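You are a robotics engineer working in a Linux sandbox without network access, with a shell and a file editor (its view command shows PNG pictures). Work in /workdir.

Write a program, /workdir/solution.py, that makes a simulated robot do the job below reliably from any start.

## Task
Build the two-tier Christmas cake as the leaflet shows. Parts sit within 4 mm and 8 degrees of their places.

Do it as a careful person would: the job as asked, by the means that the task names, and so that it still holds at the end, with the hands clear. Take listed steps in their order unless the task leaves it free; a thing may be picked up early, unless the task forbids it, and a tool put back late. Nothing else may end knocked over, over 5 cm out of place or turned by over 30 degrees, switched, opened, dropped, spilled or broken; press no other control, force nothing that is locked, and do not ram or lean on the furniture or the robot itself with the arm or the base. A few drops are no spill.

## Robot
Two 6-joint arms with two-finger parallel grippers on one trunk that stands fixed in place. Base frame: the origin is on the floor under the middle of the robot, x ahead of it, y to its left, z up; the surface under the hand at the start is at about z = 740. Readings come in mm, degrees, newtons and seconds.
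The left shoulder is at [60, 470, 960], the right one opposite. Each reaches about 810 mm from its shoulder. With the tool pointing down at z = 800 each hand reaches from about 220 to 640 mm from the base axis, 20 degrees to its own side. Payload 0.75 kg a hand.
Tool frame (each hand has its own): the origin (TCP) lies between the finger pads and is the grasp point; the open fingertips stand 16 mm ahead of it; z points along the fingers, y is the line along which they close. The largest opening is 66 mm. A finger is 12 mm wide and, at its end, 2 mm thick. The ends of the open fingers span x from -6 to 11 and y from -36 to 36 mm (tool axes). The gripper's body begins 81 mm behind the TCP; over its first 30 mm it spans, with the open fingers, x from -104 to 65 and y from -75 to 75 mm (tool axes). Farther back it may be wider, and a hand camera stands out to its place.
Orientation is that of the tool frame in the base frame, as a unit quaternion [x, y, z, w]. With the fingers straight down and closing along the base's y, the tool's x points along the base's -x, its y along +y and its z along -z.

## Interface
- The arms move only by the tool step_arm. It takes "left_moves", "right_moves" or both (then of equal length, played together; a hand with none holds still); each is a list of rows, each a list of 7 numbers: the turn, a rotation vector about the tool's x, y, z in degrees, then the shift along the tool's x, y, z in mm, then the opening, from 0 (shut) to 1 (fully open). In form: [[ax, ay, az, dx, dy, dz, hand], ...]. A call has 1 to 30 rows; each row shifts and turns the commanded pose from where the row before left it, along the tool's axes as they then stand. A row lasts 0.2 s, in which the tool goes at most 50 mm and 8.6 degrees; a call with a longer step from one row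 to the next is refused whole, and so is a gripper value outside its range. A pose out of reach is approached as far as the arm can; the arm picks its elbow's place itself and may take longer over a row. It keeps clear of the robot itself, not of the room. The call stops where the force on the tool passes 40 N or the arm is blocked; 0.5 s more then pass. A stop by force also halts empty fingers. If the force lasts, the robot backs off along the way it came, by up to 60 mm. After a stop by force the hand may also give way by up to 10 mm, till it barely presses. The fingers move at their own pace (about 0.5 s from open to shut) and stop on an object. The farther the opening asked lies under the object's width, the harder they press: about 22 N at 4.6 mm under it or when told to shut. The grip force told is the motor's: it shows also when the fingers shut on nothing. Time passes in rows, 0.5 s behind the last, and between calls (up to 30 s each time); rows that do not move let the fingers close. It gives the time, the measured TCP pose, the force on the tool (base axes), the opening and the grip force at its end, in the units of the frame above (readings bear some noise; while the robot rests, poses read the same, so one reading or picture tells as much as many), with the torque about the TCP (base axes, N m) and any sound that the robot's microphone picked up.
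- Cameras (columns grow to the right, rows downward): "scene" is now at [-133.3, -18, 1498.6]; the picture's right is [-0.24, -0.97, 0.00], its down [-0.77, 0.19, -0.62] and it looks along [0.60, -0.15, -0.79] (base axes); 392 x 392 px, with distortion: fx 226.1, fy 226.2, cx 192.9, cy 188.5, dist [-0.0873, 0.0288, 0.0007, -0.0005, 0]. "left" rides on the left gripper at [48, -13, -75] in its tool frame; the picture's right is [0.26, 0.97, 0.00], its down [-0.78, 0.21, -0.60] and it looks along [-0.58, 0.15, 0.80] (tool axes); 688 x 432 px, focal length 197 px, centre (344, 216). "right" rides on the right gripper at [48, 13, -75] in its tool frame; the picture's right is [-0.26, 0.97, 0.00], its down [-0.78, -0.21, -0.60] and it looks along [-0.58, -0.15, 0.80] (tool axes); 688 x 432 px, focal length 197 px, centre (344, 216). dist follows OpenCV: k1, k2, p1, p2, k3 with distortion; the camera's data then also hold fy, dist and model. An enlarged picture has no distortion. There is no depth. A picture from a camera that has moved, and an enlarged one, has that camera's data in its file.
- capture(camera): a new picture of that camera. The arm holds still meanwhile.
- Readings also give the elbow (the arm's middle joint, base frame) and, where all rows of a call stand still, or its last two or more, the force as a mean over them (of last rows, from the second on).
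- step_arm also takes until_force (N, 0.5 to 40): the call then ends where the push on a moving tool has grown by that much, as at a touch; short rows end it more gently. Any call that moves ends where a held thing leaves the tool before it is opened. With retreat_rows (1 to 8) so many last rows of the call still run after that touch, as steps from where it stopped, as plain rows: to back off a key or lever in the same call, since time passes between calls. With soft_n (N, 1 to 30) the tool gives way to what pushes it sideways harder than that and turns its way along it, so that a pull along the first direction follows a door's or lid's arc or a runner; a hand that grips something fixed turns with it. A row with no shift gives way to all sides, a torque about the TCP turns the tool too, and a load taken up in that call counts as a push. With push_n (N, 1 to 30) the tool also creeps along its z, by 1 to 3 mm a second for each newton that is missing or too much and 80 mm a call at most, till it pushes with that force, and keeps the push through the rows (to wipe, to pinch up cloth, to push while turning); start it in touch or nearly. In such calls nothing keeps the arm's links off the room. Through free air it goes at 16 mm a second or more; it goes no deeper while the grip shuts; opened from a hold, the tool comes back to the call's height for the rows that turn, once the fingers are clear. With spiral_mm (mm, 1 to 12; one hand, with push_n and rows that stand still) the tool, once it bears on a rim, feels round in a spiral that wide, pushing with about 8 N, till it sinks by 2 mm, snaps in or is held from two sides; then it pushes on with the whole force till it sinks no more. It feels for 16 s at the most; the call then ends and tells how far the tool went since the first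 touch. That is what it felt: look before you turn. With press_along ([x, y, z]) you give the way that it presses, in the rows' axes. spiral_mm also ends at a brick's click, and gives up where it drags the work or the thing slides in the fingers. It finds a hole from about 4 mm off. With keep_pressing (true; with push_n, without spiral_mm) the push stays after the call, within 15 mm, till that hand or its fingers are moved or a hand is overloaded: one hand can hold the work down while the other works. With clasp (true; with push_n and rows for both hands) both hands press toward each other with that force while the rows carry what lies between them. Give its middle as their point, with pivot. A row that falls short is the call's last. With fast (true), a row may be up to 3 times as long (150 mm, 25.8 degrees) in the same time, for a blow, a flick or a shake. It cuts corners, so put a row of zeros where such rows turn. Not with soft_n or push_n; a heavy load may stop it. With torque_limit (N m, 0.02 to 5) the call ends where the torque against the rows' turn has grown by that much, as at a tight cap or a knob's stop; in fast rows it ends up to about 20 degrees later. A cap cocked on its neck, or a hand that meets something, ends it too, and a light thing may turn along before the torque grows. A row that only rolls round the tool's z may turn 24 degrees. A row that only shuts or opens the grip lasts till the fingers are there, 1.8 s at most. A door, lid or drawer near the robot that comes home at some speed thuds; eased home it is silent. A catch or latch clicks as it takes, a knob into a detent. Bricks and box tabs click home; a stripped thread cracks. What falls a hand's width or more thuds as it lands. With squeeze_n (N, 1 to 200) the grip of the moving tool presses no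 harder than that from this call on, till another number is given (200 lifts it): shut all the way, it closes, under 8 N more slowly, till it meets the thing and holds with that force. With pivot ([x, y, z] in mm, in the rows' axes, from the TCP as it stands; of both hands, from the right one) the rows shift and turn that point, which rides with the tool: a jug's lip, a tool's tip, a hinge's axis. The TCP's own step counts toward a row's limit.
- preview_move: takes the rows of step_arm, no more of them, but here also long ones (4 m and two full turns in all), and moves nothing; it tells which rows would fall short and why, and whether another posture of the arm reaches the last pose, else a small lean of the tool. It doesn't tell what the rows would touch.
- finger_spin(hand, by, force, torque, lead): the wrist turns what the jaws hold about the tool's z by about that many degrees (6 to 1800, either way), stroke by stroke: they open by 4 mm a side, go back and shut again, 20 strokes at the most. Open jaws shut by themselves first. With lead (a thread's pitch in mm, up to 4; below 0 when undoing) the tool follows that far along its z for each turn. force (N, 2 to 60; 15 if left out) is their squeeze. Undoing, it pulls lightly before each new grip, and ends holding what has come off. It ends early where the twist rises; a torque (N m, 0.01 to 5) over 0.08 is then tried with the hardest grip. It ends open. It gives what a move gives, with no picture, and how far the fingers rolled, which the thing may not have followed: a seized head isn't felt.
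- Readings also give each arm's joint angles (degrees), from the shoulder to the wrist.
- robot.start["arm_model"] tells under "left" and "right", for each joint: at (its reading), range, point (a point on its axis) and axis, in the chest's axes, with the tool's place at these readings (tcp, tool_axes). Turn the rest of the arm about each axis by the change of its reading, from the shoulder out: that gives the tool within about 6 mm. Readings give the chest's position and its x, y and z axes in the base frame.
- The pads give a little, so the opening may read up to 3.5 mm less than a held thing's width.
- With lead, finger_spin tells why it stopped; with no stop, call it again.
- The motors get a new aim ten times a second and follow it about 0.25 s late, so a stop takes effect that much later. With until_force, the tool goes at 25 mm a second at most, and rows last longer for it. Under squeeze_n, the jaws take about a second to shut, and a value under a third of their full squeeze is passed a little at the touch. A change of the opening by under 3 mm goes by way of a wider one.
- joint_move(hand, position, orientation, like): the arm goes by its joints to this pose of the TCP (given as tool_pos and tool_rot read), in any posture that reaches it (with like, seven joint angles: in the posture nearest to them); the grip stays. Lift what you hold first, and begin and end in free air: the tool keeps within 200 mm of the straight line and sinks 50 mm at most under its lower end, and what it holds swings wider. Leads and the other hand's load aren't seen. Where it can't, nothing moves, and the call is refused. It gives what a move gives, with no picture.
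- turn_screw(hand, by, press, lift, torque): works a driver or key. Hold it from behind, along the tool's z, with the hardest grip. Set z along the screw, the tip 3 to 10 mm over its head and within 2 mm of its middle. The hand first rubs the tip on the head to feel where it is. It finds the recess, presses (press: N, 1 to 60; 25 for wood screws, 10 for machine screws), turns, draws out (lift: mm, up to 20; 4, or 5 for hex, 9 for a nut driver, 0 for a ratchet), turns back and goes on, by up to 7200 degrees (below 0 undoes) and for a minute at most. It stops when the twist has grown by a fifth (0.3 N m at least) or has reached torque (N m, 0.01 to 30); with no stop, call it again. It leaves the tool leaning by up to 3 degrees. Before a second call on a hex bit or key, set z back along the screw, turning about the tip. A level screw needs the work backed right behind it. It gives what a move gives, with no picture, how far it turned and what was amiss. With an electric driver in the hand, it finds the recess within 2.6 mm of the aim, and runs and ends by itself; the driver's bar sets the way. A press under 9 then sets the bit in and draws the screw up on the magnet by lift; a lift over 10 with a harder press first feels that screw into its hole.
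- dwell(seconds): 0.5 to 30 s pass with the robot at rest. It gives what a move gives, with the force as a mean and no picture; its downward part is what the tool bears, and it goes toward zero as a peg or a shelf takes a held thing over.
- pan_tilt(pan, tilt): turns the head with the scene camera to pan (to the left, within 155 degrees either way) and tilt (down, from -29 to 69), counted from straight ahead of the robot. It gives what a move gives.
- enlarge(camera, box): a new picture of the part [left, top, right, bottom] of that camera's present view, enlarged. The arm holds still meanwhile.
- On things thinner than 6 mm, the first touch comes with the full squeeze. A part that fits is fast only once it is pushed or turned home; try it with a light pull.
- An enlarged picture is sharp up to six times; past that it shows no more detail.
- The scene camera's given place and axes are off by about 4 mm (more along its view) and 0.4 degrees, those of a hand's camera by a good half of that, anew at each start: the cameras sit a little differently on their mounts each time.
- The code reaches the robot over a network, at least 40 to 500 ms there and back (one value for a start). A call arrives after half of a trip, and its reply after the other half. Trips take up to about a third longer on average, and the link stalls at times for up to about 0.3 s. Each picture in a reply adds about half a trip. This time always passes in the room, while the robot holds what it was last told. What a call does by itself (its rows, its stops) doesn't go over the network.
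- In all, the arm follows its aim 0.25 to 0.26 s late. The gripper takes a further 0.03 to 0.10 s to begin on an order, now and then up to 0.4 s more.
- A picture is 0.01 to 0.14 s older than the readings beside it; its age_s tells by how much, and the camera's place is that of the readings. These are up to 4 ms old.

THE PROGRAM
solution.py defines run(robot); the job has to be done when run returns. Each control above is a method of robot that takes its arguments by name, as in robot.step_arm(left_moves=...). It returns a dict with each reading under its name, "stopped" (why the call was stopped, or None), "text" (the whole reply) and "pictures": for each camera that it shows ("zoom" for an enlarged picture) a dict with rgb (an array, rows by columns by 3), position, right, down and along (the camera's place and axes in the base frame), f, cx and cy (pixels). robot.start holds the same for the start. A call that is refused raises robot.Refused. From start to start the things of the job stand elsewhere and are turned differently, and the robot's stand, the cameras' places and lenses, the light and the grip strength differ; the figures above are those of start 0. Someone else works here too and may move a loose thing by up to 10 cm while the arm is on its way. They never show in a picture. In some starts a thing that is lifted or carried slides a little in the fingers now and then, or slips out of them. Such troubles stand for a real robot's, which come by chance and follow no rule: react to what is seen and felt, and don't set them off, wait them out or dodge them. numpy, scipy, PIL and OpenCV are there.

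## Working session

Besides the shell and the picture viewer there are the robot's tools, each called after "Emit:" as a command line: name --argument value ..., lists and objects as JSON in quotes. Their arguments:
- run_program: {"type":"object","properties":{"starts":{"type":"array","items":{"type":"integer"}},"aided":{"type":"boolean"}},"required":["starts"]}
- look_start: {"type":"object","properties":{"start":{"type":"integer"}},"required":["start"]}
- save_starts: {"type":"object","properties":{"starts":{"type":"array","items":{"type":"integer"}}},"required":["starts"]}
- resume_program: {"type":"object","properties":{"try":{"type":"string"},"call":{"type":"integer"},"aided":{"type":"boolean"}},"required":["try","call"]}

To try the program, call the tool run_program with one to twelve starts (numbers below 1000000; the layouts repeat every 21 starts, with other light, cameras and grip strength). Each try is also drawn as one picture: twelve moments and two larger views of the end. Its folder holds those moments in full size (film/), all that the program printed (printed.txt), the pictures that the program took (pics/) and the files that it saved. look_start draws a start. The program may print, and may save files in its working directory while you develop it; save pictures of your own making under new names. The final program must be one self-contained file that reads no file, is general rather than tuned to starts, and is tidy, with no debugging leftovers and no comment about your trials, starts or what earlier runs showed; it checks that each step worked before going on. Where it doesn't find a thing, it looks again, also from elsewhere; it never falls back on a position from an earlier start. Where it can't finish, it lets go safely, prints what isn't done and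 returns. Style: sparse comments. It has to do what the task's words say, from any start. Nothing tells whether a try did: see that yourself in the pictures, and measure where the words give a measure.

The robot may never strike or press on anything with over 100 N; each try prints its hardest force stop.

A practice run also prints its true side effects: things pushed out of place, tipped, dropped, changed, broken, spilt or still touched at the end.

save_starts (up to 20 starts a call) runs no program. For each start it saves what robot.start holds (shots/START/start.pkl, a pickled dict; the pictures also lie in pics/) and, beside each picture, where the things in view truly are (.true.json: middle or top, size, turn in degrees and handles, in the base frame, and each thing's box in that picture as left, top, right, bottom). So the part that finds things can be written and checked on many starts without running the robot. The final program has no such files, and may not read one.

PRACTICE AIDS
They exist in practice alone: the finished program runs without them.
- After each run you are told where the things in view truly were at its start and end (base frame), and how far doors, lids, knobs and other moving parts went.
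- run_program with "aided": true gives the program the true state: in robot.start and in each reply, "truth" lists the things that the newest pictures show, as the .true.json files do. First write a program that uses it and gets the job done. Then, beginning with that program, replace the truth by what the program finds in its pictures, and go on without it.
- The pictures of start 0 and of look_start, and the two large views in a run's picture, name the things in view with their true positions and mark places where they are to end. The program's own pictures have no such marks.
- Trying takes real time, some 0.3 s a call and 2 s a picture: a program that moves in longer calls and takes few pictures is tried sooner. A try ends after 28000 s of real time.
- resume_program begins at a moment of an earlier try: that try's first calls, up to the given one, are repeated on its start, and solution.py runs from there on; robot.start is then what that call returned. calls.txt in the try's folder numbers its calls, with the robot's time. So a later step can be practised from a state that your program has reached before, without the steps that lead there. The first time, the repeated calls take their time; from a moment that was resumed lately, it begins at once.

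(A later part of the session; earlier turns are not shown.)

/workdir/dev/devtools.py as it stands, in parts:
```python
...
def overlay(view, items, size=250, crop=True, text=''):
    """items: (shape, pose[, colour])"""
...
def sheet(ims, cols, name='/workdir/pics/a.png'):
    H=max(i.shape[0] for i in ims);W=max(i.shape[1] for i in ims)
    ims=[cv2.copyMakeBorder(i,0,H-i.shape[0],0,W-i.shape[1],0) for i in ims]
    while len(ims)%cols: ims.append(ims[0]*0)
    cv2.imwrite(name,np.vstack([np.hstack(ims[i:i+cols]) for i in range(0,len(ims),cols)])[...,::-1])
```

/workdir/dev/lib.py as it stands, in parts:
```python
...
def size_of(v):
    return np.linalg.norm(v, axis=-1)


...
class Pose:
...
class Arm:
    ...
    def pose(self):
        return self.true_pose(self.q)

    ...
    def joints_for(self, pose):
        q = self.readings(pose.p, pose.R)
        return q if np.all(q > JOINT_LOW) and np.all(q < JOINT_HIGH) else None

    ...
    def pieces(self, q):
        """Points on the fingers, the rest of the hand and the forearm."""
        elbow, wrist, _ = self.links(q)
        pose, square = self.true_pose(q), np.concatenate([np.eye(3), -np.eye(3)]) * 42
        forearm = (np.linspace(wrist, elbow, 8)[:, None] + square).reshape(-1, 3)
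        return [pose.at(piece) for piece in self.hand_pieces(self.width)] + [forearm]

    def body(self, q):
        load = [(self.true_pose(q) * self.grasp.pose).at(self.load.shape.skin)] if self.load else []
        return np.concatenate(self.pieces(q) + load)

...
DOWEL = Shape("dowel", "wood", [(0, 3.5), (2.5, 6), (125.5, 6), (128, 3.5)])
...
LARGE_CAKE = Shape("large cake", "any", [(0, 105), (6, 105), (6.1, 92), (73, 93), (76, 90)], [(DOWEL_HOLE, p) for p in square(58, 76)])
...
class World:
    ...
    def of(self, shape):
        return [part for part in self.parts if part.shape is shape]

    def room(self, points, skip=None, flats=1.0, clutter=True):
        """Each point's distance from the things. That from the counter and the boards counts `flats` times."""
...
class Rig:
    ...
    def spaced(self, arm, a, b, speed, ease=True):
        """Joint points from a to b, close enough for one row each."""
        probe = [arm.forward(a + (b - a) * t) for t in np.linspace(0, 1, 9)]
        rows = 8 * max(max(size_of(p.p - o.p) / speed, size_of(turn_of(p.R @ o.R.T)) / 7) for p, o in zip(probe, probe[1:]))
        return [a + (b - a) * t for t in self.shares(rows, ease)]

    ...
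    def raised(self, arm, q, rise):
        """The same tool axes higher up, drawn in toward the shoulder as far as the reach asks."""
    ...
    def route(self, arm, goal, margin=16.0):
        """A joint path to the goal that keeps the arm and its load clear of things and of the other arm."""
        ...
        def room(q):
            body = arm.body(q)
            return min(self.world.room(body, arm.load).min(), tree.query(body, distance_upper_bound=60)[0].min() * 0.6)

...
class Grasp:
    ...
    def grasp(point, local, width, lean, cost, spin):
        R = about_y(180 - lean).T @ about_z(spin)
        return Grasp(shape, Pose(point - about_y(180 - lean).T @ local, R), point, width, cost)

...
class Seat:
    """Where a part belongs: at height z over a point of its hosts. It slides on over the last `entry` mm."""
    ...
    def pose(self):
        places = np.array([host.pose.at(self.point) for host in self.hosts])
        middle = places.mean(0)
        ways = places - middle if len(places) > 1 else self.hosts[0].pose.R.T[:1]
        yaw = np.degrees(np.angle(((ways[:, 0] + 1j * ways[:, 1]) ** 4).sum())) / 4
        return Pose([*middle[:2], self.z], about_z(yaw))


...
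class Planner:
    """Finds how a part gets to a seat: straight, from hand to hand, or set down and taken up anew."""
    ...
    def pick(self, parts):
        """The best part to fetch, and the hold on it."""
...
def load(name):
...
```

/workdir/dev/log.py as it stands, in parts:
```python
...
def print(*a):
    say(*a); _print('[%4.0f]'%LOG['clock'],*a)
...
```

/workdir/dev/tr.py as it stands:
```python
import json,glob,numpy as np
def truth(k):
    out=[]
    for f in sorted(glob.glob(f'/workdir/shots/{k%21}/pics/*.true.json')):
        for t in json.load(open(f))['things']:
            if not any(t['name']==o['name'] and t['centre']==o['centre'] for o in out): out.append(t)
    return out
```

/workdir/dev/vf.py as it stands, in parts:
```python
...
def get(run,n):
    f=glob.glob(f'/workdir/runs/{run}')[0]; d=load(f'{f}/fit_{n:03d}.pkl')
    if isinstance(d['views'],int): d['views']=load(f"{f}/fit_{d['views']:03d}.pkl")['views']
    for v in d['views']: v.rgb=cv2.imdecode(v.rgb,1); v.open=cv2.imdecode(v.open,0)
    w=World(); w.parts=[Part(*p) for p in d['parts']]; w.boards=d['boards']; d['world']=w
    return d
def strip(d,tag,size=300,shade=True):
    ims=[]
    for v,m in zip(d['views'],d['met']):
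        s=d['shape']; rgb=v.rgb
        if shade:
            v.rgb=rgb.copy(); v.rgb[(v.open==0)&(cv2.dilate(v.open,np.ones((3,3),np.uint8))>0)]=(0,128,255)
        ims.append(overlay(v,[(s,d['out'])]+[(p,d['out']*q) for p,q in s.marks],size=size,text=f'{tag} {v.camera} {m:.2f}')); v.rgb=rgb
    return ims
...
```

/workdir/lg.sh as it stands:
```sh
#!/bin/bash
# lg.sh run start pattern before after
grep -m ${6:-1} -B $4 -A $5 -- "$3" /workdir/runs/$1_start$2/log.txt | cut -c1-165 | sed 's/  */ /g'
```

```bash
cd /workdir; cat src/h_work.py src/y_job.py dev/log.py dev/main.py dev/devtools.py dev/vf.py
```

```text
# ---------------------------------------------------------------- handling parts

class Lost(Trouble):
    """A thing is not where it was thought to be."""


def doubt_of(part):
    """How far a resting part may be off in each of its shifts and turns."""
    sway = {CANDLE: 2.5, DOWEL: 0.7}.get(part.shape, 0.1)
    return [2, 2, 1.0 if part.seat else 0.2, sway, sway, 2 if part.shape.marks or part.tilt > 30 else 0.05]


class Worker:
    def __init__(self, rig):
        self.rig, self.world = rig, rig.world

    def refit(self, part, views, doubt, least=0.42):
        """Measures a resting part anew; what is built on the large cake goes with it. Tells whether it was seen."""
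        pose, met = fit_pose(part.shape, part.pose, views, doubt, hidden=self.world.hides(part))
        if agreement(met) < least:
            return False
        motion = pose * part.pose.inv()
        for moved in self.world.parts:
            if moved is part or (part.shape is LARGE_CAKE and moved.seat):
                moved.pose = motion * moved.pose
        return True

    def check(self, part, views):
        if not self.refit(part, views, doubt_of(part)):
            raise Lost(f"a {part.shape.name} is not where it was")

    def check_load(self, arm, views):
        """Measures how the part sits in the fingers."""
        part, tool, fits = arm.load, arm.pose, []
        if arm.width < 3:
            raise Lost(f"the {part.shape.name} is not in the fingers")
        for doubt in ([2.5, 0.7, 2.5, 2, 4, 2], [7, 1, 7, 4, 18, 4]):
            pose, met = fit_pose(part.shape, part.pose, views, doubt, tool.R, tool.at(arm.grasp.point), self.world.hides(part))
            fits.append((agreement(met) - 0.08 * len(fits), pose))
            if agreement(met) > 0.6:
                break
        quality, pose = max(fits, key=lambda fit: fit[0])
        if quality > 0.35:
            part.pose, arm.grasp = pose, arm.grasp.at(tool.inv() * pose)
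        return quality > 0.35

    def grip(self, part, hold, look):
        """Brings the fingers round the part, which `look` measures anew on the way, and shuts them."""
        rig, arm, grasp = self.rig, hold.arm, hold.grasp
        offset, planned = part.pose.inv() * hold.tool, part.middle
        rig.set_grip(arm, grasp.wide)
        rig.go(arm, hold.tool * Pose(grasp.way[0]))
        look()
        if size_of(part.middle - planned) > 7:
            raise Trouble(f"the {part.shape.name} has moved")
        if size_of(arm.pose.p - (part.pose * offset).at(grasp.way[0])) > 2.5:
            rig.settle(arm, part.pose * offset * Pose(grasp.way[0]), within=2, tries=2)
        for way in grasp.way[1:]:
            rig.settle(arm, part.pose * offset * Pose(way), within=2, tries=2)
            look()
        for _ in range(1 if part.shape is SMALL_CAKE else 3):
            rig.settle(arm, part.pose * offset, tries=1)
            look()
            if size_of(arm.pose.p - (part.pose * offset).p) < 1.6:
                break
        rig.set_grip(arm, 0, wait=2)
        if not -7 < arm.width - grasp.width < 7:
            rig.set_grip(arm, grasp.wide)
            rig.glide(arm, arm.pose * Pose(grasp.way[0]))
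            raise Lost(f"the fingers missed the {part.shape.name}")

    def lift(self, arm):
        """Up until the load is free of whatever it stood in."""
        skin = arm.load.skin
        height = next((h for h in range(15, 110, 5) if self.world.room(skin + UP * h, arm.load, clutter=False).min() > 1), 15)
        self.rig.rise(arm, height + 13, 6)

    def take(self, part, hold):
        rig, arm = self.rig, hold.arm
        rig.park(rig.other(arm))
        self.world.misses.append((part.middle, hold.grasp))
        self.grip(part, hold, lambda: self.check(part, rig.views_of(part.skin, [arm])))
        arm.load, arm.grasp = part, hold.grasp
        rig.track_loads()
        self.lift(arm)
        self.check_load(arm, rig.views_of(part.skin, [arm]))
        self.world.misses.pop()

    def hand_over(self, give, take):
        rig, giver, taker, part = self.rig, give.arm, take.arm, give.arm.load
        planned = giver.grasp
        rig.park(taker)
        rig.go(giver, give.tool)
        self.check_load(giver, rig.views_of(part.skin, [giver]))
        if self.slipped(giver, planned):
            return
        take = take._replace(tool=part.pose * give.pose.inv() * take.tool)
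        self.grip(part, take, lambda: self.check_load(giver, rig.views_of(part.skin, rig.arms)))
        giver.load, taker.load, taker.grasp = None, part, take.grasp
        rig.set_grip(giver, giver.grasp.wide, wait=1)
        rig.glide(giver, giver.pose * Pose(giver.grasp.way[0] * 1.3))
        self.check_load(taker, rig.views_of(part.skin, rig.arms))

    @staticmethod
    def slipped(arm, planned):
        now = arm.grasp
        return abs(now.height - planned.height) > 6 or angle_between(now.pose.axis, planned.pose.axis) > 9

    def watch(self, holder, tools, target):
        """Brings the free hand's camera to bear on the target. Gives the arms that see it."""
        arm = self.rig.other(holder)
        for q in viewpoints(self.world, arm, holder, tools, target)[:4]:
            path = self.rig.route(arm, q)
            if path:
                arm.grip = 1.0
                self.rig.follow(arm, path)
                return [holder, arm]
        return [holder]

    def put(self, hold, seat=None):
        """Lowers the load onto its seat, or onto a free place, and leaves it there."""
        rig, arm, part, planned = self.rig, hold.arm, hold.arm.load, hold.arm.grasp
        entry, hosts = (seat.entry, seat.hosts) if seat else (0, [])
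        drop = hold.pose.p[2] - seat.z if seat else 0

        def place():
            return seat.pose if seat else hold.pose

        def tool_at(height):
            R = turn_onto(part.pose.axis, place().axis) @ part.pose.R
            if part.shape.marks:
                R = about_z((heading(place().R[:, 0]) - heading(R[:, 0]) + 45) % 90 - 45) @ R
            return Pose(place().p + UP * height, R) * arm.grasp.pose.inv()

        def look():
            views = rig.views_of(np.concatenate([thing.skin for thing in [part] + hosts]), eyes, 8)
            seen = self.check_load(arm, views)
            for host in hosts:
                self.check(host, views)
            if not seen:
                raise Trouble(f"the {part.shape.name} cannot be made out in the fingers")
            return part.pose.p - place().p

        rig.park(rig.other(arm))
        rig.go(arm, hold.tool.shifted(UP * (entry + HOVER + 5 - drop)))
        eyes = self.watch(arm, [hold.tool, hold.tool.shifted(UP * 60), hold.tool.shifted(UP * 110)], place().p + UP * entry)
        off = look()
        for _ in range(3):
            for _ in range(4):
                if self.slipped(arm, planned):
                    return
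                rig.settle(arm, tool_at(entry + HOVER / 2), 5, within=0.8, tries=2)
                off = look()
                if size_of(off[:2]) < 1.0 and size_of(turn_of(tool_at(0).R @ arm.pose.R.T)) < 1.5:
                    break
            if not seat:
                break
            rig.glide(arm, tool_at(max(entry - 9, drop)), 3)
            off = look()
            if off[2] < max(entry - 4, drop + 1.5) and size_of(off[:2]) < 2.5 and not self.slipped(arm, planned):
                break
            rig.rise(arm, entry + HOVER - off[2] + 2, 4)
            look()
        else:
            raise Trouble(f"the {part.shape.name} does not go on")
        depth = drop - 1.0
        for _ in range(4):
            rig.glide(arm, tool_at(depth), 4)
            off = look()
            if off[2] < drop + 1.2:
                break
            depth -= min(2 * (off[2] - drop) + 1, 9)
        self.release(arm)
        self.confirm(part, seat, rig.views_of(part.skin, eyes, 20))

    def release(self, arm):
        rig, part, grasp = self.rig, arm.load, arm.grasp
        arm.load = None
        arm.aim = arm.q + arm.edges(arm.q).mean(0) if not arm.in_step else arm.aim
        rig.follow(arm, [arm.q])
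        rig.set_grip(arm, grasp.loose, wait=1)
        if grasp.way_out[0].any():
            rig.glide(arm, arm.pose * Pose(grasp.way_out[0]), 4)
        rig.rise(arm, part.skin[:, 2].max() - arm.pose.at(FINGER)[:, 2].min() + 12)

    def confirm(self, part, seat, views):
        """Looks whether the part that was let go stands as it should."""
        if not self.refit(part, views, [2, 2, 3, 3, 3, 2 if part.shape.marks else 0.05]):
            raise Lost(f"the {part.shape.name} did not stay where it was put")
        if seat:
            off = part.pose.p - seat.pose.p
            if size_of(off[:2]) > 3.5 or abs(off[2]) > 3 or part.tilt > 6.5:
                raise Trouble(f"the {part.shape.name} is not home")
            part.seat, seat.part = seat, part


# ---------------------------------------------------------------- the job

CAKE_TOP = COUNTER + 76
DOWEL_DEPTH = 60
COUNTS = {PLATE: 1, SMALL_CAKE: 1, DOWEL: 4, CANDLE: 4, FIR: 4, PILLAR: 4}


class Job:
    def __init__(self, robot):
        self.world = World()
        self.rig = Rig(robot, self.world)
        self.worker = Worker(self.rig)
        self.surveys = 0

    def loose(self, shape):
        return [part for part in self.world.of(shape) if part.seat is None]

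    def holder(self):
        return next((arm for arm in self.rig.arms if arm.load), None)

    def survey(self, views=None):
        """Finds everything anew."""
        world, rig = self.world, self.rig
        for arm in rig.arms:
            rig.park(arm)
            arm.grip = 1.0
        views = (views or rig.head_survey()) + rig.overhead_survey(25 * (self.surveys % 3))
        self.surveys += 1
        for part in list(world.parts):
            if not self.worker.refit(part, best_views(views, part.middle), doubt_of(part), 0.5) and not (part.seat or part.shape is LARGE_CAKE):
                world.parts.remove(part)
        if len(world.boards) < 2:
            world.find_boards(views)
        if not world.parts:
            world.find_disc(LARGE_CAKE, views)
        for shape, count in COUNTS.items():
            missing = count - len(world.of(shape))
            if missing and shape.marks:
                world.find_disc(shape, views)
            elif missing:
                world.find_parts(shape, views, missing)
        world.find_clutter(views)

    def advance(self, seat):
        """Takes a part one leg farther on its way to the seat."""
        planner, arm = Planner(self.rig, seat), self.holder()
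        if arm is None:
            parts, place = self.loose(seat.shape), Part(seat.shape, seat.pose)
            cost, part, hold = planner.pick([part for part in parts if part.overlaps(place)] or parts)
            if not np.isfinite(cost):
                raise Lost(f"no {seat.shape.name} can be reached")
            return self.worker.take(part, hold)
        way = planner.way_on(arm)
        if not np.isfinite(way.cost):
            raise Trouble(f"no way to bring the {seat.shape.name} to its place")
        if way.kind == "hand over":
            return self.worker.hand_over(way.hold, way.taker)
        return self.worker.put(way.hold, seat if way.kind == "seat" else None)

    def recover(self, trouble):
        for arm in self.rig.arms:
            if arm.load and arm.width < 3:
                self.world.parts.remove(arm.load)
                arm.load = None
            elif arm.load:
                self.worker.lift(arm)
        if self.holder() is None:
            self.survey()

    def fill(self, seats):
        """Fills the seats, those far from the right shoulder first, and gives their parts."""
        for seat in sorted(seats, key=lambda seat: -size_of(seat.pose.p - self.rig.right.shoulder)):
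            troubles = 0
            for _ in range(30):
                try:
                    self.advance(seat)
                except Trouble as trouble:
                    print(f"trying again: {trouble}")
                    troubles += 1
                    if troubles > 2:
                        raise
                    self.recover(trouble)
                if seat.part:
                    break
        return [seat.part for seat in seats]

    def build(self):
        self.survey(self.rig.calibrate())
        cake, = self.world.of(LARGE_CAKE)
        tip = CAKE_TOP - DOWEL_DEPTH + DOWEL.length
        plate_top = CAKE_TOP + PILLAR.length + 4
        dowels = self.fill([Seat(DOWEL, [cake], hole.p, CAKE_TOP - DOWEL_DEPTH, DOWEL_DEPTH) for _, hole in LARGE_CAKE.marks])
        self.fill([Seat(PILLAR, [dowel], UP * DOWEL.length, CAKE_TOP, tip - CAKE_TOP) for dowel in dowels])
        plate, = self.fill([Seat(PLATE, dowels, UP * DOWEL.length, plate_top - 4, tip - plate_top + 4)])
        small, = self.fill([Seat(SMALL_CAKE, [plate], UP * PLATE.length, plate_top, PLATE.length - 4)])
        self.fill([Seat(FIR, [dowel], UP * DOWEL.length, plate_top, tip - plate_top) for dowel in dowels])
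        self.fill([Seat(CANDLE, [small], hole.p, plate_top + SMALL_CAKE.length - 15, 15) for _, hole in SMALL_CAKE.marks])


LOG=dict(n=0,robot=None,clock=0,strips=[])
_print=print
def say(*a):
    with open('log.txt','a') as f: _print('[%4.0f]'%LOG['clock'],*a,file=f)
def print(*a):
    say(*a); _print('[%4.0f]'%LOG['clock'],*a)
_note=Rig.note
def note(self,reply):
    LOG['clock']=reply.get('clock',LOG['clock'])
    if reply.get('stopped'): say('STOPPED',reply['stopped'])
    odd=[k+': '+str(reply[k])[:80] for k in reply if any(w in k for w in ('sound','reach','heard','short'))and reply[k]]
    if odd: say('ODD',odd)
    return _note(self,reply)
Rig.note=note
_fit=fit_pose
def packed(v):
    o=object.__new__(View); o.__dict__.update(v.__dict__); o.rgb=cv2.imencode('.jpg',v.rgb,[1,93])[1]; o.open=cv2.imencode('.png',v.open)[1]; return o
def fit_pose(shape,pose,views,doubt,axes=np.eye(3),pivot=None,hidden=None):
    out,met=_fit(shape,pose,views,doubt,axes,pivot,hidden)
    if LOG.get('on'):
        LOG['n']+=1; n=LOG['n']
        say('   fit %d %s%s'%(n,shape.name,' (held)' if pivot is not None else ''),out.p.round(1),'d',(out.p-pose.p).round(1),'rot',turn_of(out.R@pose.R.T).round(1),'tilt %.1f'%angle_between(out.axis,UP),'met',met)
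        first=getattr(views[0],'first',None)
        if first is None: views[0].first=n
        w=LOG['world']
        dump('fit_%03d.pkl'%n,dict(shape=shape,pose=pose,out=out,doubt=doubt,axes=axes,pivot=pivot,met=met,views=first or [packed(v) for v in views],
             parts=[(p.shape,p.pose) for p in w.parts if p.pose is not pose],boards=w.boards))
    return out,met
def traced(cls,name,text,after=None):
    f=getattr(cls,name)
    def g(self,*a,**k):
        if text: say(name,text(self,*a,**k))
        r=f(self,*a,**k)
        if after: say(' ',name,after(self,r,*a,**k))
        return r
    setattr(cls,name,g)
def hd(h):
    ax=h.grasp.pose.axis
    return '%s h%.0f lean%.0f az%.0f c%.1f at %s'%(h.arm.name,h.grasp.height,np.degrees(np.arctan2(-ax[0],-ax[2])),heading(h.tool.axis),h.cost,h.pose.p.round())
traced(Worker,'take',lambda s,p,h:p.shape.name+' tilt %.0f '%p.tilt+hd(h))
traced(Worker,'put',lambda s,h,seat=None:('SEAT ' if seat else 'rest ')+hd(h))
traced(Worker,'hand_over',lambda s,a,b:hd(a)+' -> '+hd(b))
traced(Worker,'confirm',None,lambda s,r,p,seat,v:'%s off %s tilt %.1f'%(p.shape.name,(p.pose.p-seat.pose.p).round(1) if seat else '',p.tilt))
traced(Worker,'watch',None,lambda s,r,*a:len(r))
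traced(Rig,'set_grip',None,lambda s,r,arm,w,**k:'%s %.0f -> %.1f'%(arm.name,w,arm.width))
traced(Rig,'glide',None,lambda s,r,arm,goal,*a,**k:'%s miss %s force %s'%(arm.name,(arm.pose.p-goal.p).round(1),arm.force))
_survey=Job.survey
def survey(self,*a):
    LOG['on']=False; LOG['world']=self.world; _survey(self,*a); LOG['on']=True
    say('survey',[(p.shape.name,p.middle.round().astype(int).tolist(),round(p.tilt)) for p in self.world.parts if not p.seat])
    dump('world_%d.pkl'%self.surveys,dict(world=self.world,arms=self.rig.arms))
Job.survey=survey
def run(robot):
    job=Job(robot)
    try: job.build()
    except Trouble as t: print('GAVE UP',t)
    print('seated',sum(bool(p.seat) for p in job.world.parts))
    say('end',[(p.shape.name,p.middle.round(1).tolist()) for p in job.world.parts if p.seat or p.shape is LARGE_CAKE])


import pickle, time
np.set_printoptions(precision=2, suppress=True, linewidth=170)
def dump(name, obj):
    def plain(o):
        if isinstance(o, Shape): return {'__shape__': [k for k, v in globals().items() if v is o and k.isupper()][0]}
        if type(o).__name__ in ('Pose','View','Arm','Part','Grasp','World','Seat'):
            return {'__cls__': type(o).__name__, **{k: plain(v) for k, v in o.__dict__.items() if k not in ('robot','soft','rig','bright','seat','misses')}}
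        if isinstance(o, dict): return {k: plain(v) for k, v in o.items()}
        if isinstance(o, (list, tuple)): return [plain(v) for v in o]
        return o
    pickle.dump(plain(obj), open(name, 'wb'))
def load(name):
    def rich(o):
        if isinstance(o, dict) and '__shape__' in o: return globals()[o['__shape__']]
        if isinstance(o, dict) and '__cls__' in o:
            x = object.__new__(globals()[o['__cls__']]); x.__dict__.update({'gains':np.ones(3,np.float32)} if o['__cls__']=='View' else {}); x.__dict__.update({k: rich(v) for k, v in o.items() if k != '__cls__'}); return x
        if isinstance(o, dict): return {k: rich(v) for k, v in o.items()}
        if isinstance(o, list): return [rich(v) for v in o]
        return o
    return rich(pickle.load(open(name, 'rb')))
def overlay(view, items, size=250, crop=True, text=''):
    """items: (shape, pose[, colour])"""
    P=[view.project(it[0].outline(it[1],view.pose.p)[0]) for it in items]
    h,w=view.rgb.shape[:2]
    if crop:
        a=np.concatenate(P); c=(a.min(0)+a.max(0))/2; r=np.ptp(a,axis=0).max()*0.65+6; s=size/(2*r); o=c-r; shape=(size,size)
    else: s=size/h; o=np.array([-.5,-.5]); shape=(int(w*s),size)
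    im=cv2.warpAffine(view.rgb,np.array([[s,0,-o[0]*s],[0,s,-o[1]*s]]),shape,flags=cv2.INTER_CUBIC)
    for it,p in zip(items,P):
        for u in (p-o)*s:
            if np.abs(u).max()<5000: cv2.circle(im,(int(round(u[0])),int(round(u[1]))),1 if size>200 and crop else 0,it[2] if len(it)>2 else (255,0,255),-1)
    cv2.putText(im,text,(2,12),0,0.42,(0,255,255),1)
    return im
def sheet(ims, cols, name='/workdir/pics/a.png'):
    H=max(i.shape[0] for i in ims);W=max(i.shape[1] for i in ims)
    ims=[cv2.copyMakeBorder(i,0,H-i.shape[0],0,W-i.shape[1],0) for i in ims]
    while len(ims)%cols: ims.append(ims[0]*0)
    cv2.imwrite(name,np.vstack([np.hstack(ims[i:i+cols]) for i in range(0,len(ims),cols)])[...,::-1])
from lib import *
import sys,glob
def get(run,n):
    f=glob.glob(f'/workdir/runs/{run}')[0]; d=load(f'{f}/fit_{n:03d}.pkl')
    if isinstance(d['views'],int): d['views']=load(f"{f}/fit_{d['views']:03d}.pkl")['views']
    for v in d['views']: v.rgb=cv2.imdecode(v.rgb,1); v.open=cv2.imdecode(v.open,0)
    w=World(); w.parts=[Part(*p) for p in d['parts']]; w.boards=d['boards']; d['world']=w
    return d
def strip(d,tag,size=300,shade=True):
    ims=[]
    for v,m in zip(d['views'],d['met']):
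        s=d['shape']; rgb=v.rgb
        if shade:
            v.rgb=rgb.copy(); v.rgb[(v.open==0)&(cv2.dilate(v.open,np.ones((3,3),np.uint8))>0)]=(0,128,255)
        ims.append(overlay(v,[(s,d['out'])]+[(p,d['out']*q) for p,q in s.marks],size=size,text=f'{tag} {v.camera} {m:.2f}')); v.rgb=rgb
    return ims
if __name__=='__main__':
    ims=[]
    for a in sys.argv[1:]:
        run,ns=a.split(':'); r,k=run.split('/')
        for n in ns.split(','):
            s=strip(get(f'{r}_start{k}',int(n)),f'{k}/{n}',260); ims+=s[:3]+[s[0]*0]*(3-len(s))
    sheet(ims,6)
```

```bash
cd /workdir; for s in 0 13 10 7; do echo == $s; grep -E "trying|GAVE|seated|calibrated|STOPPED|ODD" runs/017_start$s/log.txt | cut -c1-170; done; cd dev; python3 vf.py 017/7:20,21
```

```text
== 0
[  73] calibrated on 16 pictures, misfit 0.20 px
[ 406] trying again: the left arm cannot reach a place
[ 604] trying again: the pillar is not home
== 13
[  56] calibrated on 16 pictures, misfit 0.17 px
[ 446] trying again: the pillar cannot be made out in the fingers
[ 455] trying again: no free way for the right arm
[ 484] trying again: a dowel is not where it was
[ 484] GAVE UP a dowel is not where it was
[ 484] seated 4
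== 10
[  58] calibrated on 15 pictures, misfit 0.17 px
[  91] trying again: no free way for the left arm
[ 207] trying again: the right arm cannot reach a place
== 7
[  54] calibrated on 16 pictures, misfit 0.27 px
[ 200] trying again: a large cake is not where it was
[ 223] trying again: a large cake is not where it was
[ 248] trying again: a large cake is not where it was
[ 248] GAVE UP a large cake is not where it was
[ 248] seated 1
```

View /workdir/pics/a.png

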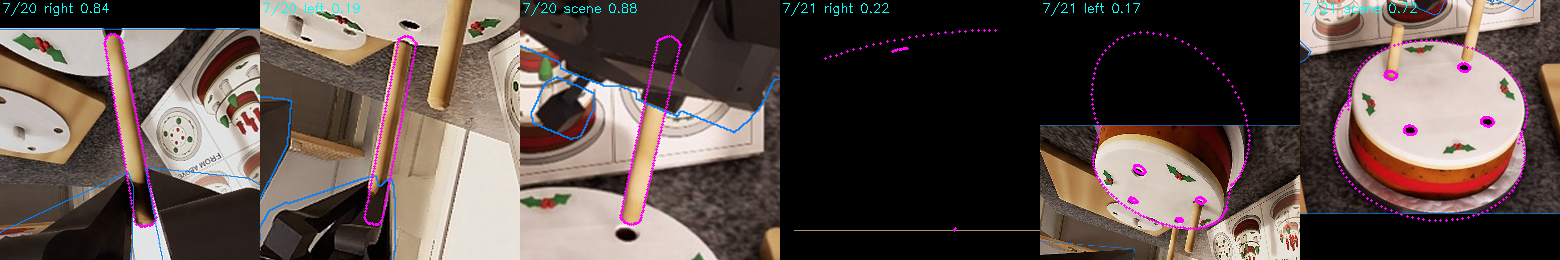

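```bash
cd /workdir/dev; cat > v13.py <<'E'
from vf import *
d=get('017_start7',21); e=get('017_start7',20)
ims=[]
for v in d['views']:
    s=d['shape']
    ims.append(overlay(v,[(s,d['pose'])]+[(p,d['pose']*q) for p,q in s.marks]+[(DOWEL,e['out'],(0,255,255))],size=430,crop=False))
    print(v.camera,v.f,v.pose.p,v.q)
sheet(ims,3)
E
python3 v13.py; cd ..; ./lg.sh 017 7 "trying" 22 0
```

```text
right 199.2 [ 511.14 -247.7   959.74] [ 32.07  28.68  82.77 -48.83  62.81  94.42]
left 346.5 [472.5  -29.03 941.39] [ 46.61  55.02  41.67  37.91  32.11 -46.6 ]
scene 1246.9 [-137.16  -10.67 1499.66] None
[ 141] glide right miss [-0.3 -0.7 1.2] force [ 0.2 -0.6 -0.9]
[ 141] fit 12 dowel (held) [ 561.6 -235.6 756.1] d [-1.1 1.2 -0. ] rot [ 0.6 0.5 -0.1] tilt 0.6 met [0.67 0.78 0.69]
[ 141] fit 13 large cake [ 522.8 -278.9 739.4] d [ 0.3 -0.1 -0.1] rot [-0. -0. -0.1] tilt 0.1 met [0.77 0.18 0.72]
[ 144] set_grip right 18 -> 17.7
[ 146] fit 14 dowel [ 561.6 -236.2 756.6] d [-0. -0.6 0.5] rot [-0.1 0. 0. ] tilt 0.5 met [0.67 0.77 0.73]
[ 146] confirm dowel off [-0.9 0.5 0.6] tilt 0.5
[ 146] take dowel tilt 0 right h105 lean45 az110 c0.0 at [541. -96. 743.]
[ 159] set_grip right 26 -> 25.4
[ 167] fit 15 dowel [542.8 -95.5 743.1] d [ 1.6 0. -0. ] rot [ 0.1 -0. -0. ] tilt 0.2 met [0.66 0.8 ]
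[ 169] glide right miss [ 0.3 -1. 1.7] force [-8.7 -2.6 -0.6]
[ 171] glide right miss [-1.3 -0.5 -1.9] force [-4. -1. 0.3]
[ 171] fit 16 dowel [542.3 -95.4 743.1] d [-0.5 0.1 0. ] rot [0. 0.1 0. ] tilt 0.2 met [0.76 0.72]
[ 173] glide right miss [ 1. -1.3 -0.2] force [-7.6 -2.9 -1.2]
[ 173] fit 17 dowel [542.6 -95.4 743.2] d [0.3 0.1 0. ] rot [ 0.1 0. -0. ] tilt 0.3 met [0.76 0.71]
[ 175] glide right miss [-0.6 0.5 -0.3] force [-6.5 -2. -1.2]
[ 175] fit 18 dowel [542.6 -95.3 743.2] d [-0. 0.1 0. ] rot [0.1 0.1 0. ] tilt 0.4 met [0.77 0.69]
[ 176] set_grip right 0 -> 10.4
[ 179] fit 19 dowel (held) [541.9 -96.2 775.6] d [-1.3 0.3 0.3] rot [0.7 0.8 0. ] tilt 0.8 met [0.66 0.81]
[ 179] put SEAT right h105 lean44 az-44 c0.1 at [ 565. -319. 756.]
[ 200] watch 2
[ 200] fit 20 dowel (held) [ 563.5 -318.6 827.4] d [ 0.8 -2. -0.3] rot [-0.3 0.2 0. ] tilt 1.1 met [0.84 0.19 0.88]
[ 200] fit 21 large cake [ 522.4 -279. 739.4] d [-0.3 -0.1 -0. ] rot [0. 0. 0.] tilt 0.1 met [0.22 0.17 0.72]
[ 200] trying again: a large cake is not where it was
```

View /workdir/pics/a.png

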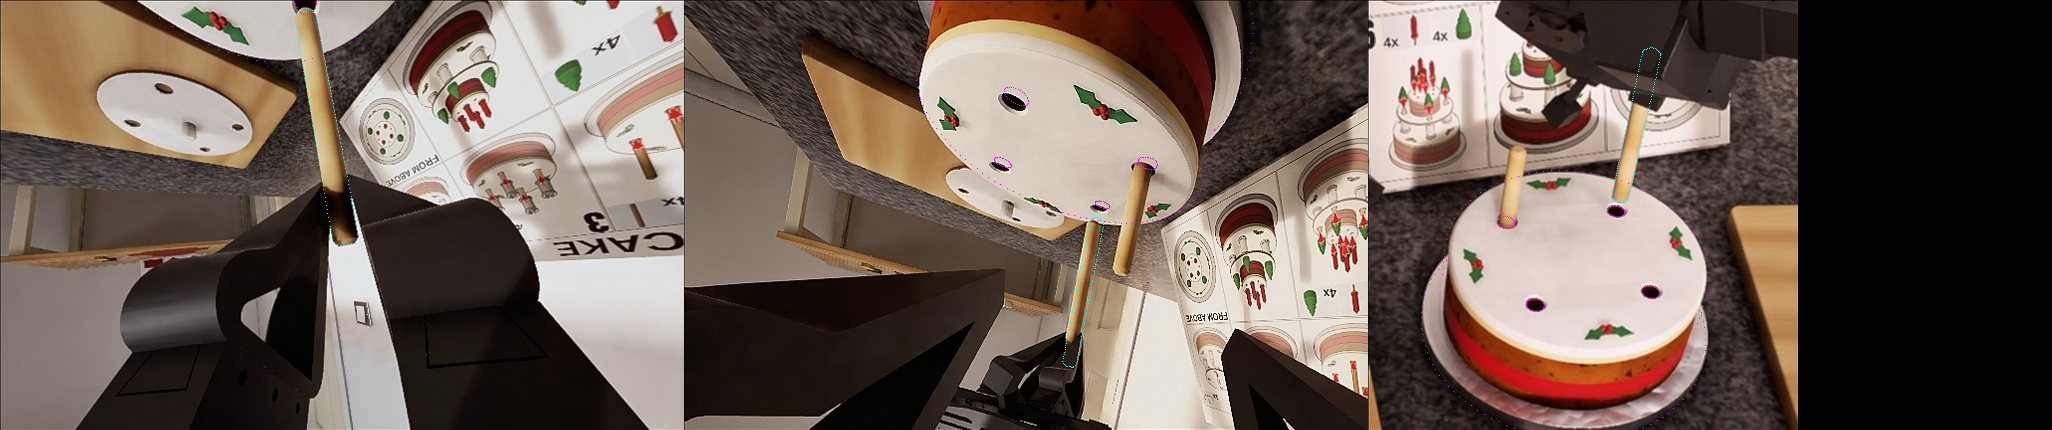

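```bash
cd /workdir; ./lg.sh 017 0 "not home" 32 2; echo; ./lg.sh 017 10 "trying" 9 1 2
```

```text
[ 539] fit 75 pillar [484.9 96.6 758.1] d [0.2 0.1 0. ] rot [ 0. 0. -0.] tilt 0.1 met [0.69 0.62]
[ 542] glide left miss [ 0.1 -2.9 1.1] force [ 1.4 -0.3 -0.9]
[ 542] fit 76 pillar [485. 96.3 758.1] d [ 0.1 -0.2 -0. ] rot [ 0. 0. -0.] tilt 0.1 met [0.64 0.72]
[ 546] glide left miss [-0.1 -1.7 1.7] force [-0.8 1.6 -0.4]
[ 546] fit 77 pillar [484.8 96.5 758. ] d [-0.2 0.2 -0. ] rot [ 0. 0. -0.] tilt 0.1 met [0.64 0.64]
[ 550] set_grip left 0 -> 19.4
[ 552] fit 78 pillar (held) [485. 95.2 786. ] d [-0.2 -0.3 -0.6] rot [0.2 0.1 0. ] tilt 0.6 met [0.74 0.77]
[ 552] put SEAT left h26 lean60 az-69 c1.1 at [ 524. -126. 816.]
[ 569] watch 2
[ 569] fit 79 pillar (held) [ 523.5 -125.3 905.8] d [-0.3 0.7 0.2] rot [ 0.1 0.2 -0. ] tilt 0.3 met [0.59 0.67 0.46]
[ 569] fit 80 pillar (held) [ 523.5 -125.3 905.8] d [-0.3 0.7 0.2] rot [0.2 0.2 0. ] tilt 0.2 met [0.59 0.68 0.46]
[ 569] fit 81 dowel [ 523.4 -124.9 756.7] d [-0.3 0.6 0.6] rot [-0. -0.1 -0. ] tilt 0.1 met [0.97 0.99 0.93]
[ 573] glide left miss [-1.4 0.5 -7.4] force [-3.5 3.4 -2.5]
[ 577] glide left miss [ 0.1 0.7 -2.5] force [-1. 0.4 -2.2]
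[ 577] fit 82 pillar (held) [ 523.7 -123.9 885.7] d [ 0.3 0. -0.1] rot [-0.1 -0.5 -0. ] tilt 0.6 met [0.59 0.59 0.52]
[ 577] fit 83 pillar (held) [ 523.7 -123.9 885.8] d [ 0.4 0. -0. ] rot [-0.1 -0.7 -0. ] tilt 0.8 met [0.59 0.58 0.53]
[ 577] fit 84 dowel [ 523.2 -125.1 756.7] d [-0.2 -0.2 -0. ] rot [ 0. -0.1 -0. ] tilt 0.2 met [0.96 0.96 0.93]
[ 581] glide left miss [-0.1 -0.4 3.4] force [-1.5 0.5 -0.5]
[ 584] glide left miss [-0.4 -0. 1.8] force [-6.6 6.4 -1.7]
[ 584] fit 85 pillar (held) [ 522.5 -124.8 889.9] d [-0.1 -0.1 -0.1] rot [0. 0.2 0. ] tilt 0.2 met [0.62 0.57 0.53]
[ 584] fit 86 pillar (held) [ 522.5 -124.8 889.9] d [-0.1 -0.1 -0.1] rot [0. 0.2 0. ] tilt 0.2 met [0.63 0.57 0.53]
[ 584] fit 87 dowel [ 523.2 -125.1 756.5] d [ 0. -0. -0.2] rot [-0. -0. -0.] tilt 0.2 met [0.99 0.96 0.93]
[ 589] glide left miss [-0.1 -0.6 4.4] force [-8.9 8.1 0.8]
[ 589] fit 88 pillar (held) [ 523.2 -125.8 880. ] d [0.3 0.1 0.2] rot [-0.2 -0.3 -0. ] tilt 0.6 met [0.51 0.51 0.57]
[ 589] fit 89 pillar (held) [ 523.3 -125.7 880. ] d [0.4 0.1 0.2] rot [-0.2 -0.4 -0.1] tilt 0.7 met [0.49 0.51 0.57]
[ 589] fit 90 dowel [ 523.2 -125.3 756.5] d [-0.1 -0.1 -0. ] rot [-0. 0. -0.] tilt 0.2 met [0.97 0.94 0.93]
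[ 596] glide left miss [-0.6 -0.7 2. ] force [-0.6 0.5 -1. ]
[ 596] fit 91 pillar (held) [ 522.6 -125.6 817.1] d [ 0.1 0.2 -0.3] rot [ 0.4 0.3 -0. ] tilt 0.4 met [0.36 0.58 0.43]
[ 596] fit 92 pillar (held) [ 522.6 -125.5 817. ] d [ 0.1 0.3 -0.4] rot [ 0.5 0.5 -0.1] tilt 0.6 met [0.37 0.61 0.43]
[ 596] fit 93 dowel [ 523.3 -125.4 756.5] d [ 0.1 -0.1 0. ] rot [0. 0. 0.] tilt 0.1 met [0.96 0.92 0.89]
[ 601] set_grip left 33 -> 33.3
[ 604] fit 94 pillar [ 522.6 -125.9 820. ] d [ 0. -0.4 2.9] rot [-0.6 -1.5 -0. ] tilt 1.3 met [0.5 0.5 0.31]
[ 604] trying again: the pillar is not home
[ 656] survey [('large cake', [479, -164, 778], 0), ('tier plate', [412, -545, 770], 0), ('small cake', [296, -125, 765], 0), ('candle', [334, 58, 777], 2), ('candle

[ 58] calibrated on 15 pictures, misfit 0.17 px
[ 81] survey [('large cake', [564, -72, 778], 0), ('tier plate', [386, -344, 770], 0), ('small cake', [380, -78, 765], 0), ('dowel', [602, 200, 807], 0), ('dowel', 
[ 81] take dowel tilt 0 left h117 lean60 az-90 c0.0 at [602. 252. 743.]
[ 91] set_grip left 26 -> 26.0
[ 91] trying again: no free way for the left arm
[ 115] survey [('large cake', [564, -72, 778], 0), ('tier plate', [386, -345, 770], 0), ('small cake', [380, -79, 765], 0), ('dowel', [602, 201, 807], 0), ('dowel', 
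--
[ 182] fit 19 dowel [605.1 -30.3 756.2] d [-0.1 0.4 0.7] rot [0.2 0.2 0. ] tilt 0.2 met [0.99 0.93 0.92]
[ 182] confirm dowel off [ 0.5 -0.4 0.2] tilt 0.2
[ 182] take dowel tilt 0 right h117 lean75 az30 c2.6 at [600. 96. 743.]
[ 194] set_grip right 21 -> 21.0
[ 202] fit 20 dowel [598.6 96.6 743.2] d [-1.4 0.2 -0.1] rot [-0.2 -0.1 0. ] tilt 0.2 met [0.99 0.71]
[ 204] glide right miss [-3.3 2.2 7.6] force [-4.2 -5.2 3.7]
[ 204] fit 21 dowel [599.8 97.1 743.2] d [ 1.2 0.6 -0. ] rot [-0.2 0.2 0. ] tilt 0.4 met [0.99 0.72]
[ 207] glide right miss [-1.3 1.4 4.6] force [ 0.1 -0.2 0.3]
[ 207] fit 22 dowel [600.1 97.2 743.1] d [ 0.3 0.1 -0. ] rot [-0. 0. 0.] tilt 0.5 met [0.99 0.7 ]
[ 207] trying again: the right arm cannot reach a place
[ 243] survey [('large cake', [564, -72, 778], 0), ('tier plate', [386, -344, 770], 0), ('small cake', [380, -78, 765], 0), ('dowel', [602, 252, 807], 0), ('dowel', 
```

```bash
cd /workdir/dev; cat > v14.py <<'E'
from vf import *
ims=[]
for r,n in (('017_start0',85),('017_start0',91),('017_start0',94),('017_start13',88)):
    d=get(r,n); ims+=strip(d,f'{n}',330)
sheet(ims,6)
E
python3 v14.py; cd ..; ./lg.sh 017 13 "made out" 12 0
```

```text
[ 435] fit 83 dowel [ 585. -139.3 756. ] d [-0.1 0. -0. ] rot [-0. 0.1 -0. ] tilt 0.3 met [0.87 0.89 0.89]
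[ 437] glide right miss [ 1.1 -1.7 -0.8] force [10.7 10.3 1.2]
[ 439] glide right miss [-0.6 -1.2 -0.7] force [-0.1 -0.2 -1.6]
[ 439] fit 84 pillar (held) [ 583.8 -139.1 887.9] d [-0. 0. -0.2] rot [ 0.4 0.3 -0. ] tilt 0.6 met [0.54 0.81 0.7 ]
[ 439] fit 85 dowel [ 584.9 -139.3 756. ] d [-0.1 0. -0. ] rot [ 0. 0. -0.] tilt 0.2 met [0.9 0.9 0.89]
[ 442] glide right miss [ 0.9 -0.9 -0.2] force [-0.7 -0.9 -2.1]
[ 442] fit 86 pillar (held) [ 584.9 -138.8 875.6] d [-0.5 0.2 0.3] rot [ 0.3 0.4 -0. ] tilt 0.5 met [0.62 0.82 0.51]
[ 442] fit 87 dowel [ 585. -139.3 756. ] d [ 0.1 -0. 0. ] rot [-0. 0. -0.] tilt 0.2 met [0.88 0.89 0.86]
[ 446] glide right miss [ 1.1 -0.3 2.7] force [-6.2 -5.5 -2.2]
[ 446] fit 88 pillar (held) [ 589.3 -139.9 821.9] d [ 3.9 -1.5 4.6] rot [-0.5 0.3 0. ] tilt 0.3 met [0.41 0.19 0.44]
[ 446] fit 89 pillar (held) [ 591.3 -140.6 816.9] d [ 5.9 -2.2 -0.4] rot [ 6.5 11.9 -0.6] tilt 13.5 met [0.41 0.3 0.32]
[ 446] fit 90 dowel [ 585.8 -138.6 755.6] d [ 0.8 0.7 -0.4] rot [-0.1 0.1 -0. ] tilt 0.3 met [0.9 nan nan]
[ 446] trying again: the pillar cannot be made out in the fingers
```

View /workdir/pics/a.png

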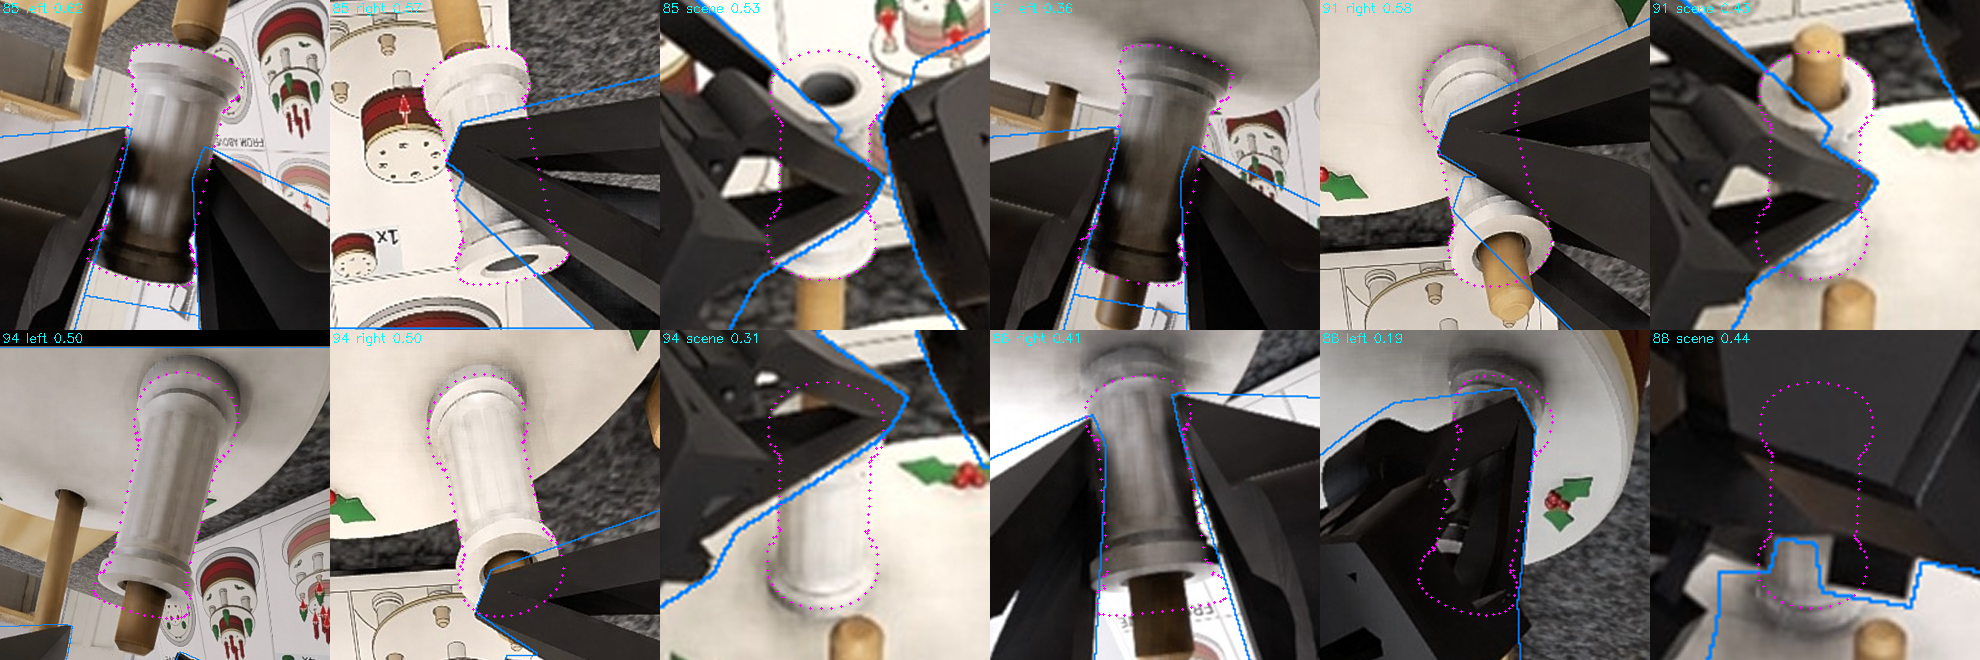

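```bash
cd /workdir/dev; cat sim.py; cat > r10.py <<'E'
from lib import *
d=load('/workdir/runs/017_start10/world_1.pkl'); w=d['world']; w.misses=[]
for p in w.parts: p.seat=None
rig=object.__new__(Rig); rig.world=w; rig.arms=d['arms']; rig.left,rig.right=rig.arms
cake=w.of(LARGE_CAKE)[0]
seats=[Seat(DOWEL,[cake],h.p,756,60) for _,h in LARGE_CAKE.marks]
seat=max(seats,key=lambda s:size_of(s.pose.p-rig.right.shoulder))
c,part,hold=Planner(rig,seat).pick(w.of(DOWEL)); arm=hold.arm
door=hold.tool*Pose(hold.grasp.way[0]); q=arm.joints_for(door); print(c,arm.name,door.p,q,arm.q)
arm.width=26
print(w.room(arm.body(q)).min(), [w.room(p).min() for p in arm.pieces(q)])
for r in (40,80,130,200):
    h=rig.raised(arm,q,r); print(r,h, None if h is None else [w.room(arm.body(x)).min().round() for x in rig.spaced(arm,h,q,34)])
print([ (w.room(arm.body(x)).min().round()) for x in rig.spaced(arm,arm.q,q,34)])
print(rig.route(arm,q) is None)
E
python3 r10.py
```

```text
from lib import *
from tr import truth
import pickle,sys,os,types
DEPTH=63
st=pickle.load(open('../shots/0/start.pkl','rb'))
def world_of(k):
    if os.path.exists(f'w{k}.pkl'):
        w=load(f'w{k}.pkl')['world']
        w.misses=[]
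        return w
    w=World(); T=truth(k)
    for t in T:
        s={'large':LARGE_CAKE,'dowel':DOWEL,'pillar':PILLAR,'fir':FIR,'candle':CANDLE}[[n for n in ('large','dowel','pillar','fir','candle') if n in t['name']][0]]
        R=about_z(t['yaw']+(45 if s is LARGE_CAKE else -90))@about_y(t['tilt'] if t['tilt']>20 else 0)
        w.parts.append(Part(s,Pose(np.array(t['centre'])-R[:,2]*s.length/2,R)))
    c=w.of(CANDLE); w.parts.append(Part(CANDLE,c[2].pose.shifted(c[1].pose.p-c[0].pose.p)))
    d=np.mean([p.pose.p for p in w.of(DOWEL)],0); w.boards=[Pose([d[0]-105,d[1],740])]
    return w
def desc(h):
    g=h.grasp; loc=g.pose.local(g.point); ax=g.pose.axis
    return '%s h%.0f l%.0f c%.1f'%(h.arm.name[0].upper(),loc[2],np.degrees(np.arctan2(-ax[0],-ax[2]))*-1,h.cost)
def simulate(k,only=None):
    w=world_of(k); rig=Rig(types.SimpleNamespace(start=st),w); cake=w.of(LARGE_CAKE)[0]
    def fill(seats):
        out=[]
        for seat in sorted(seats,key=lambda s:-size_of(s.pose.p[:2]-rig.right.shoulder[:2])):
            loose=[p for p in w.of(seat.shape) if p.seat is None]; t=time.time()
            if not loose or (only and seat.shape.name not in only):
                part=loose[0] if loose else Part(seat.shape,seat.pose); part.pose=seat.pose; part.seat=seat; seat.part=part
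                if not loose: w.parts.append(part)
                continue
            line=''
            for leg in range(4):
                P=Planner(rig,seat); best=P.pick(loose)
                if not np.isfinite(best[0]): line+=' NONE'; part=loose[0]; break
                _,part,take=best; arm=take.arm; line+=' [%.1f] take%s %s'%(best[0],'(ly)' if part.tilt>20 else '',desc(take))
                arm.load,arm.grasp=part,take.grasp; part.pose=MEETING.shifted([0,0,200])
                way=P.way_on(arm)
                if way.kind=='hand over':
                    line+=' hand(%.1f) '%way.cost; arm.load=None; arm=way.taker.arm; arm.load,arm.grasp=part,way.taker.grasp; way=P.way_on(arm)
                arm.load=None
                if way.kind is None: line+=' STUCK'; break
                line+=' %s %s'%(way.kind,desc(way.hold) if way.kind=='seat' else way.hold.pose.p.round()); part.pose=way.hold.pose
                if way.kind=='seat': line+=' +%.0f'%(way.hold.pose.p[2]-seat.z) if seat.shape is FIR else ''; break
            part.pose=seat.pose; part.seat=seat; seat.part=part
            print(k,seat.shape.name,line,'%.0fs'%(time.time()-t),flush=True)
        return [s.part for s in seats]
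    dowels=fill([Seat(DOWEL,[cake],m.p,816-DEPTH,DEPTH) for _,m in LARGE_CAKE.marks])
    fill([Seat(PILLAR,[d],UP*128,816,128-DEPTH) for d in dowels])
    plate,=fill([Seat(PLATE,dowels,UP*128,866,15)])
    small,=fill([Seat(SMALL_CAKE,[plate],UP*24,870,20)])
    fill([Seat(FIR,[d],UP*128,870,11) for d in dowels])
    fill([Seat(CANDLE,[small],m.p,905,15) for _,m in SMALL_CAKE.marks])
if __name__=='__main__':
    for k in sys.argv[1].split(','): simulate(int(k),sys.argv[2].split(',') if len(sys.argv)>2 else None)
0.003811239627613105 left [602.35 289.76 885.79] [   2.01   49.96   63.92   58.01   78.58 -110.86] [-27.36 -17.58 111.5   -0.1   87.3  -27.8 ]
23.47871376374779 [np.float64(23.47871376374779), np.float64(23.47871376374779), np.float64(30.0), np.float64(30.0), np.float64(30.0), np.float64(29.941125496954278), np.float64(30.0)]
40 [   2.02   46.5    62.44   57.15   80.9  -106.42] [np.float64(30.0), np.float64(30.0), np.float64(30.0), np.float64(25.0), np.float64(23.0)]
80 [   2.04   43.79   59.6    56.4    83.58 -101.5 ] [np.float64(30.0), np.float64(30.0), np.float64(30.0), np.float64(30.0), np.float64(26.0), np.float64(23.0)]
130 [  2.05  41.67  53.82  55.74  87.49 -94.59] [np.float64(30.0), np.float64(30.0), np.float64(30.0), np.float64(30.0), np.float64(30.0), np.float64(27.0), np.float64(23.0)]
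200 [  2.07  42.34  39.18  55.73  94.48 -82.5 ] [np.float64(30.0), np.float64(30.0), np.float64(26.0), np.float64(26.0), np.float64(26.0), np.float64(25.0), np.float64(25.0), np.float64(30.0), np.float64(26.0), np.float64(23.0)]
[np.float64(30.0), np.float64(30.0), np.float64(30.0), np.float64(30.0), np.float64(30.0), np.float64(30.0), np.float64(30.0), np.float64(30.0), np.float64(30.0), np.float64(30.0), np.float64(30.0), np.float64(30.0), np.float64(25.0), np.float64(21.0), np.float64(10.0), np.float64(7.0), np.float64(-4.0), np.float64(7.0), np.float64(21.0), np.float64(28.0), np.float64(23.0)]
True
```

```bash
cd /workdir/dev; cat > cl2.py <<'E'
from lib import *
import sys
ims=[]
for a in sys.argv[1:]:
    r,k=a.split('/')
    w=load(f'/workdir/runs/{r}_start{k}/world_1.pkl')['world']
    H=(w.clutter<0).sum(2)*8
    im=cv2.resize(cv2.applyColorMap((H*255/336).astype(np.uint8),cv2.COLORMAP_JET)[...,::-1]*(H>0)[...,None].astype(np.uint8),None,fx=4,fy=4,interpolation=0)
    im=np.ascontiguousarray(np.pad(im,((56,0),(0,0),(0,0))))
    for p in w.parts:
        for x,y,z in p.skin: cv2.circle(im,(int((y+660)/2),int((x-330)/2)+56),0,(255,255,255))
    im=np.ascontiguousarray(im[::-1,::-1]); cv2.putText(im,a+' max %d'%H.max(),(4,14),0,.5,(255,255,0))
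    sc=cv2.imread(f'/workdir/shots/{int(k)%21}/pics/000_scene.png')[...,::-1]
    ims.append(np.hstack([im,cv2.resize(sc,(304,304))]))
sheet(ims,2)
E
python3 cl2.py 017/10 017/0 017/13 017/7
```

```text
(no output)
```

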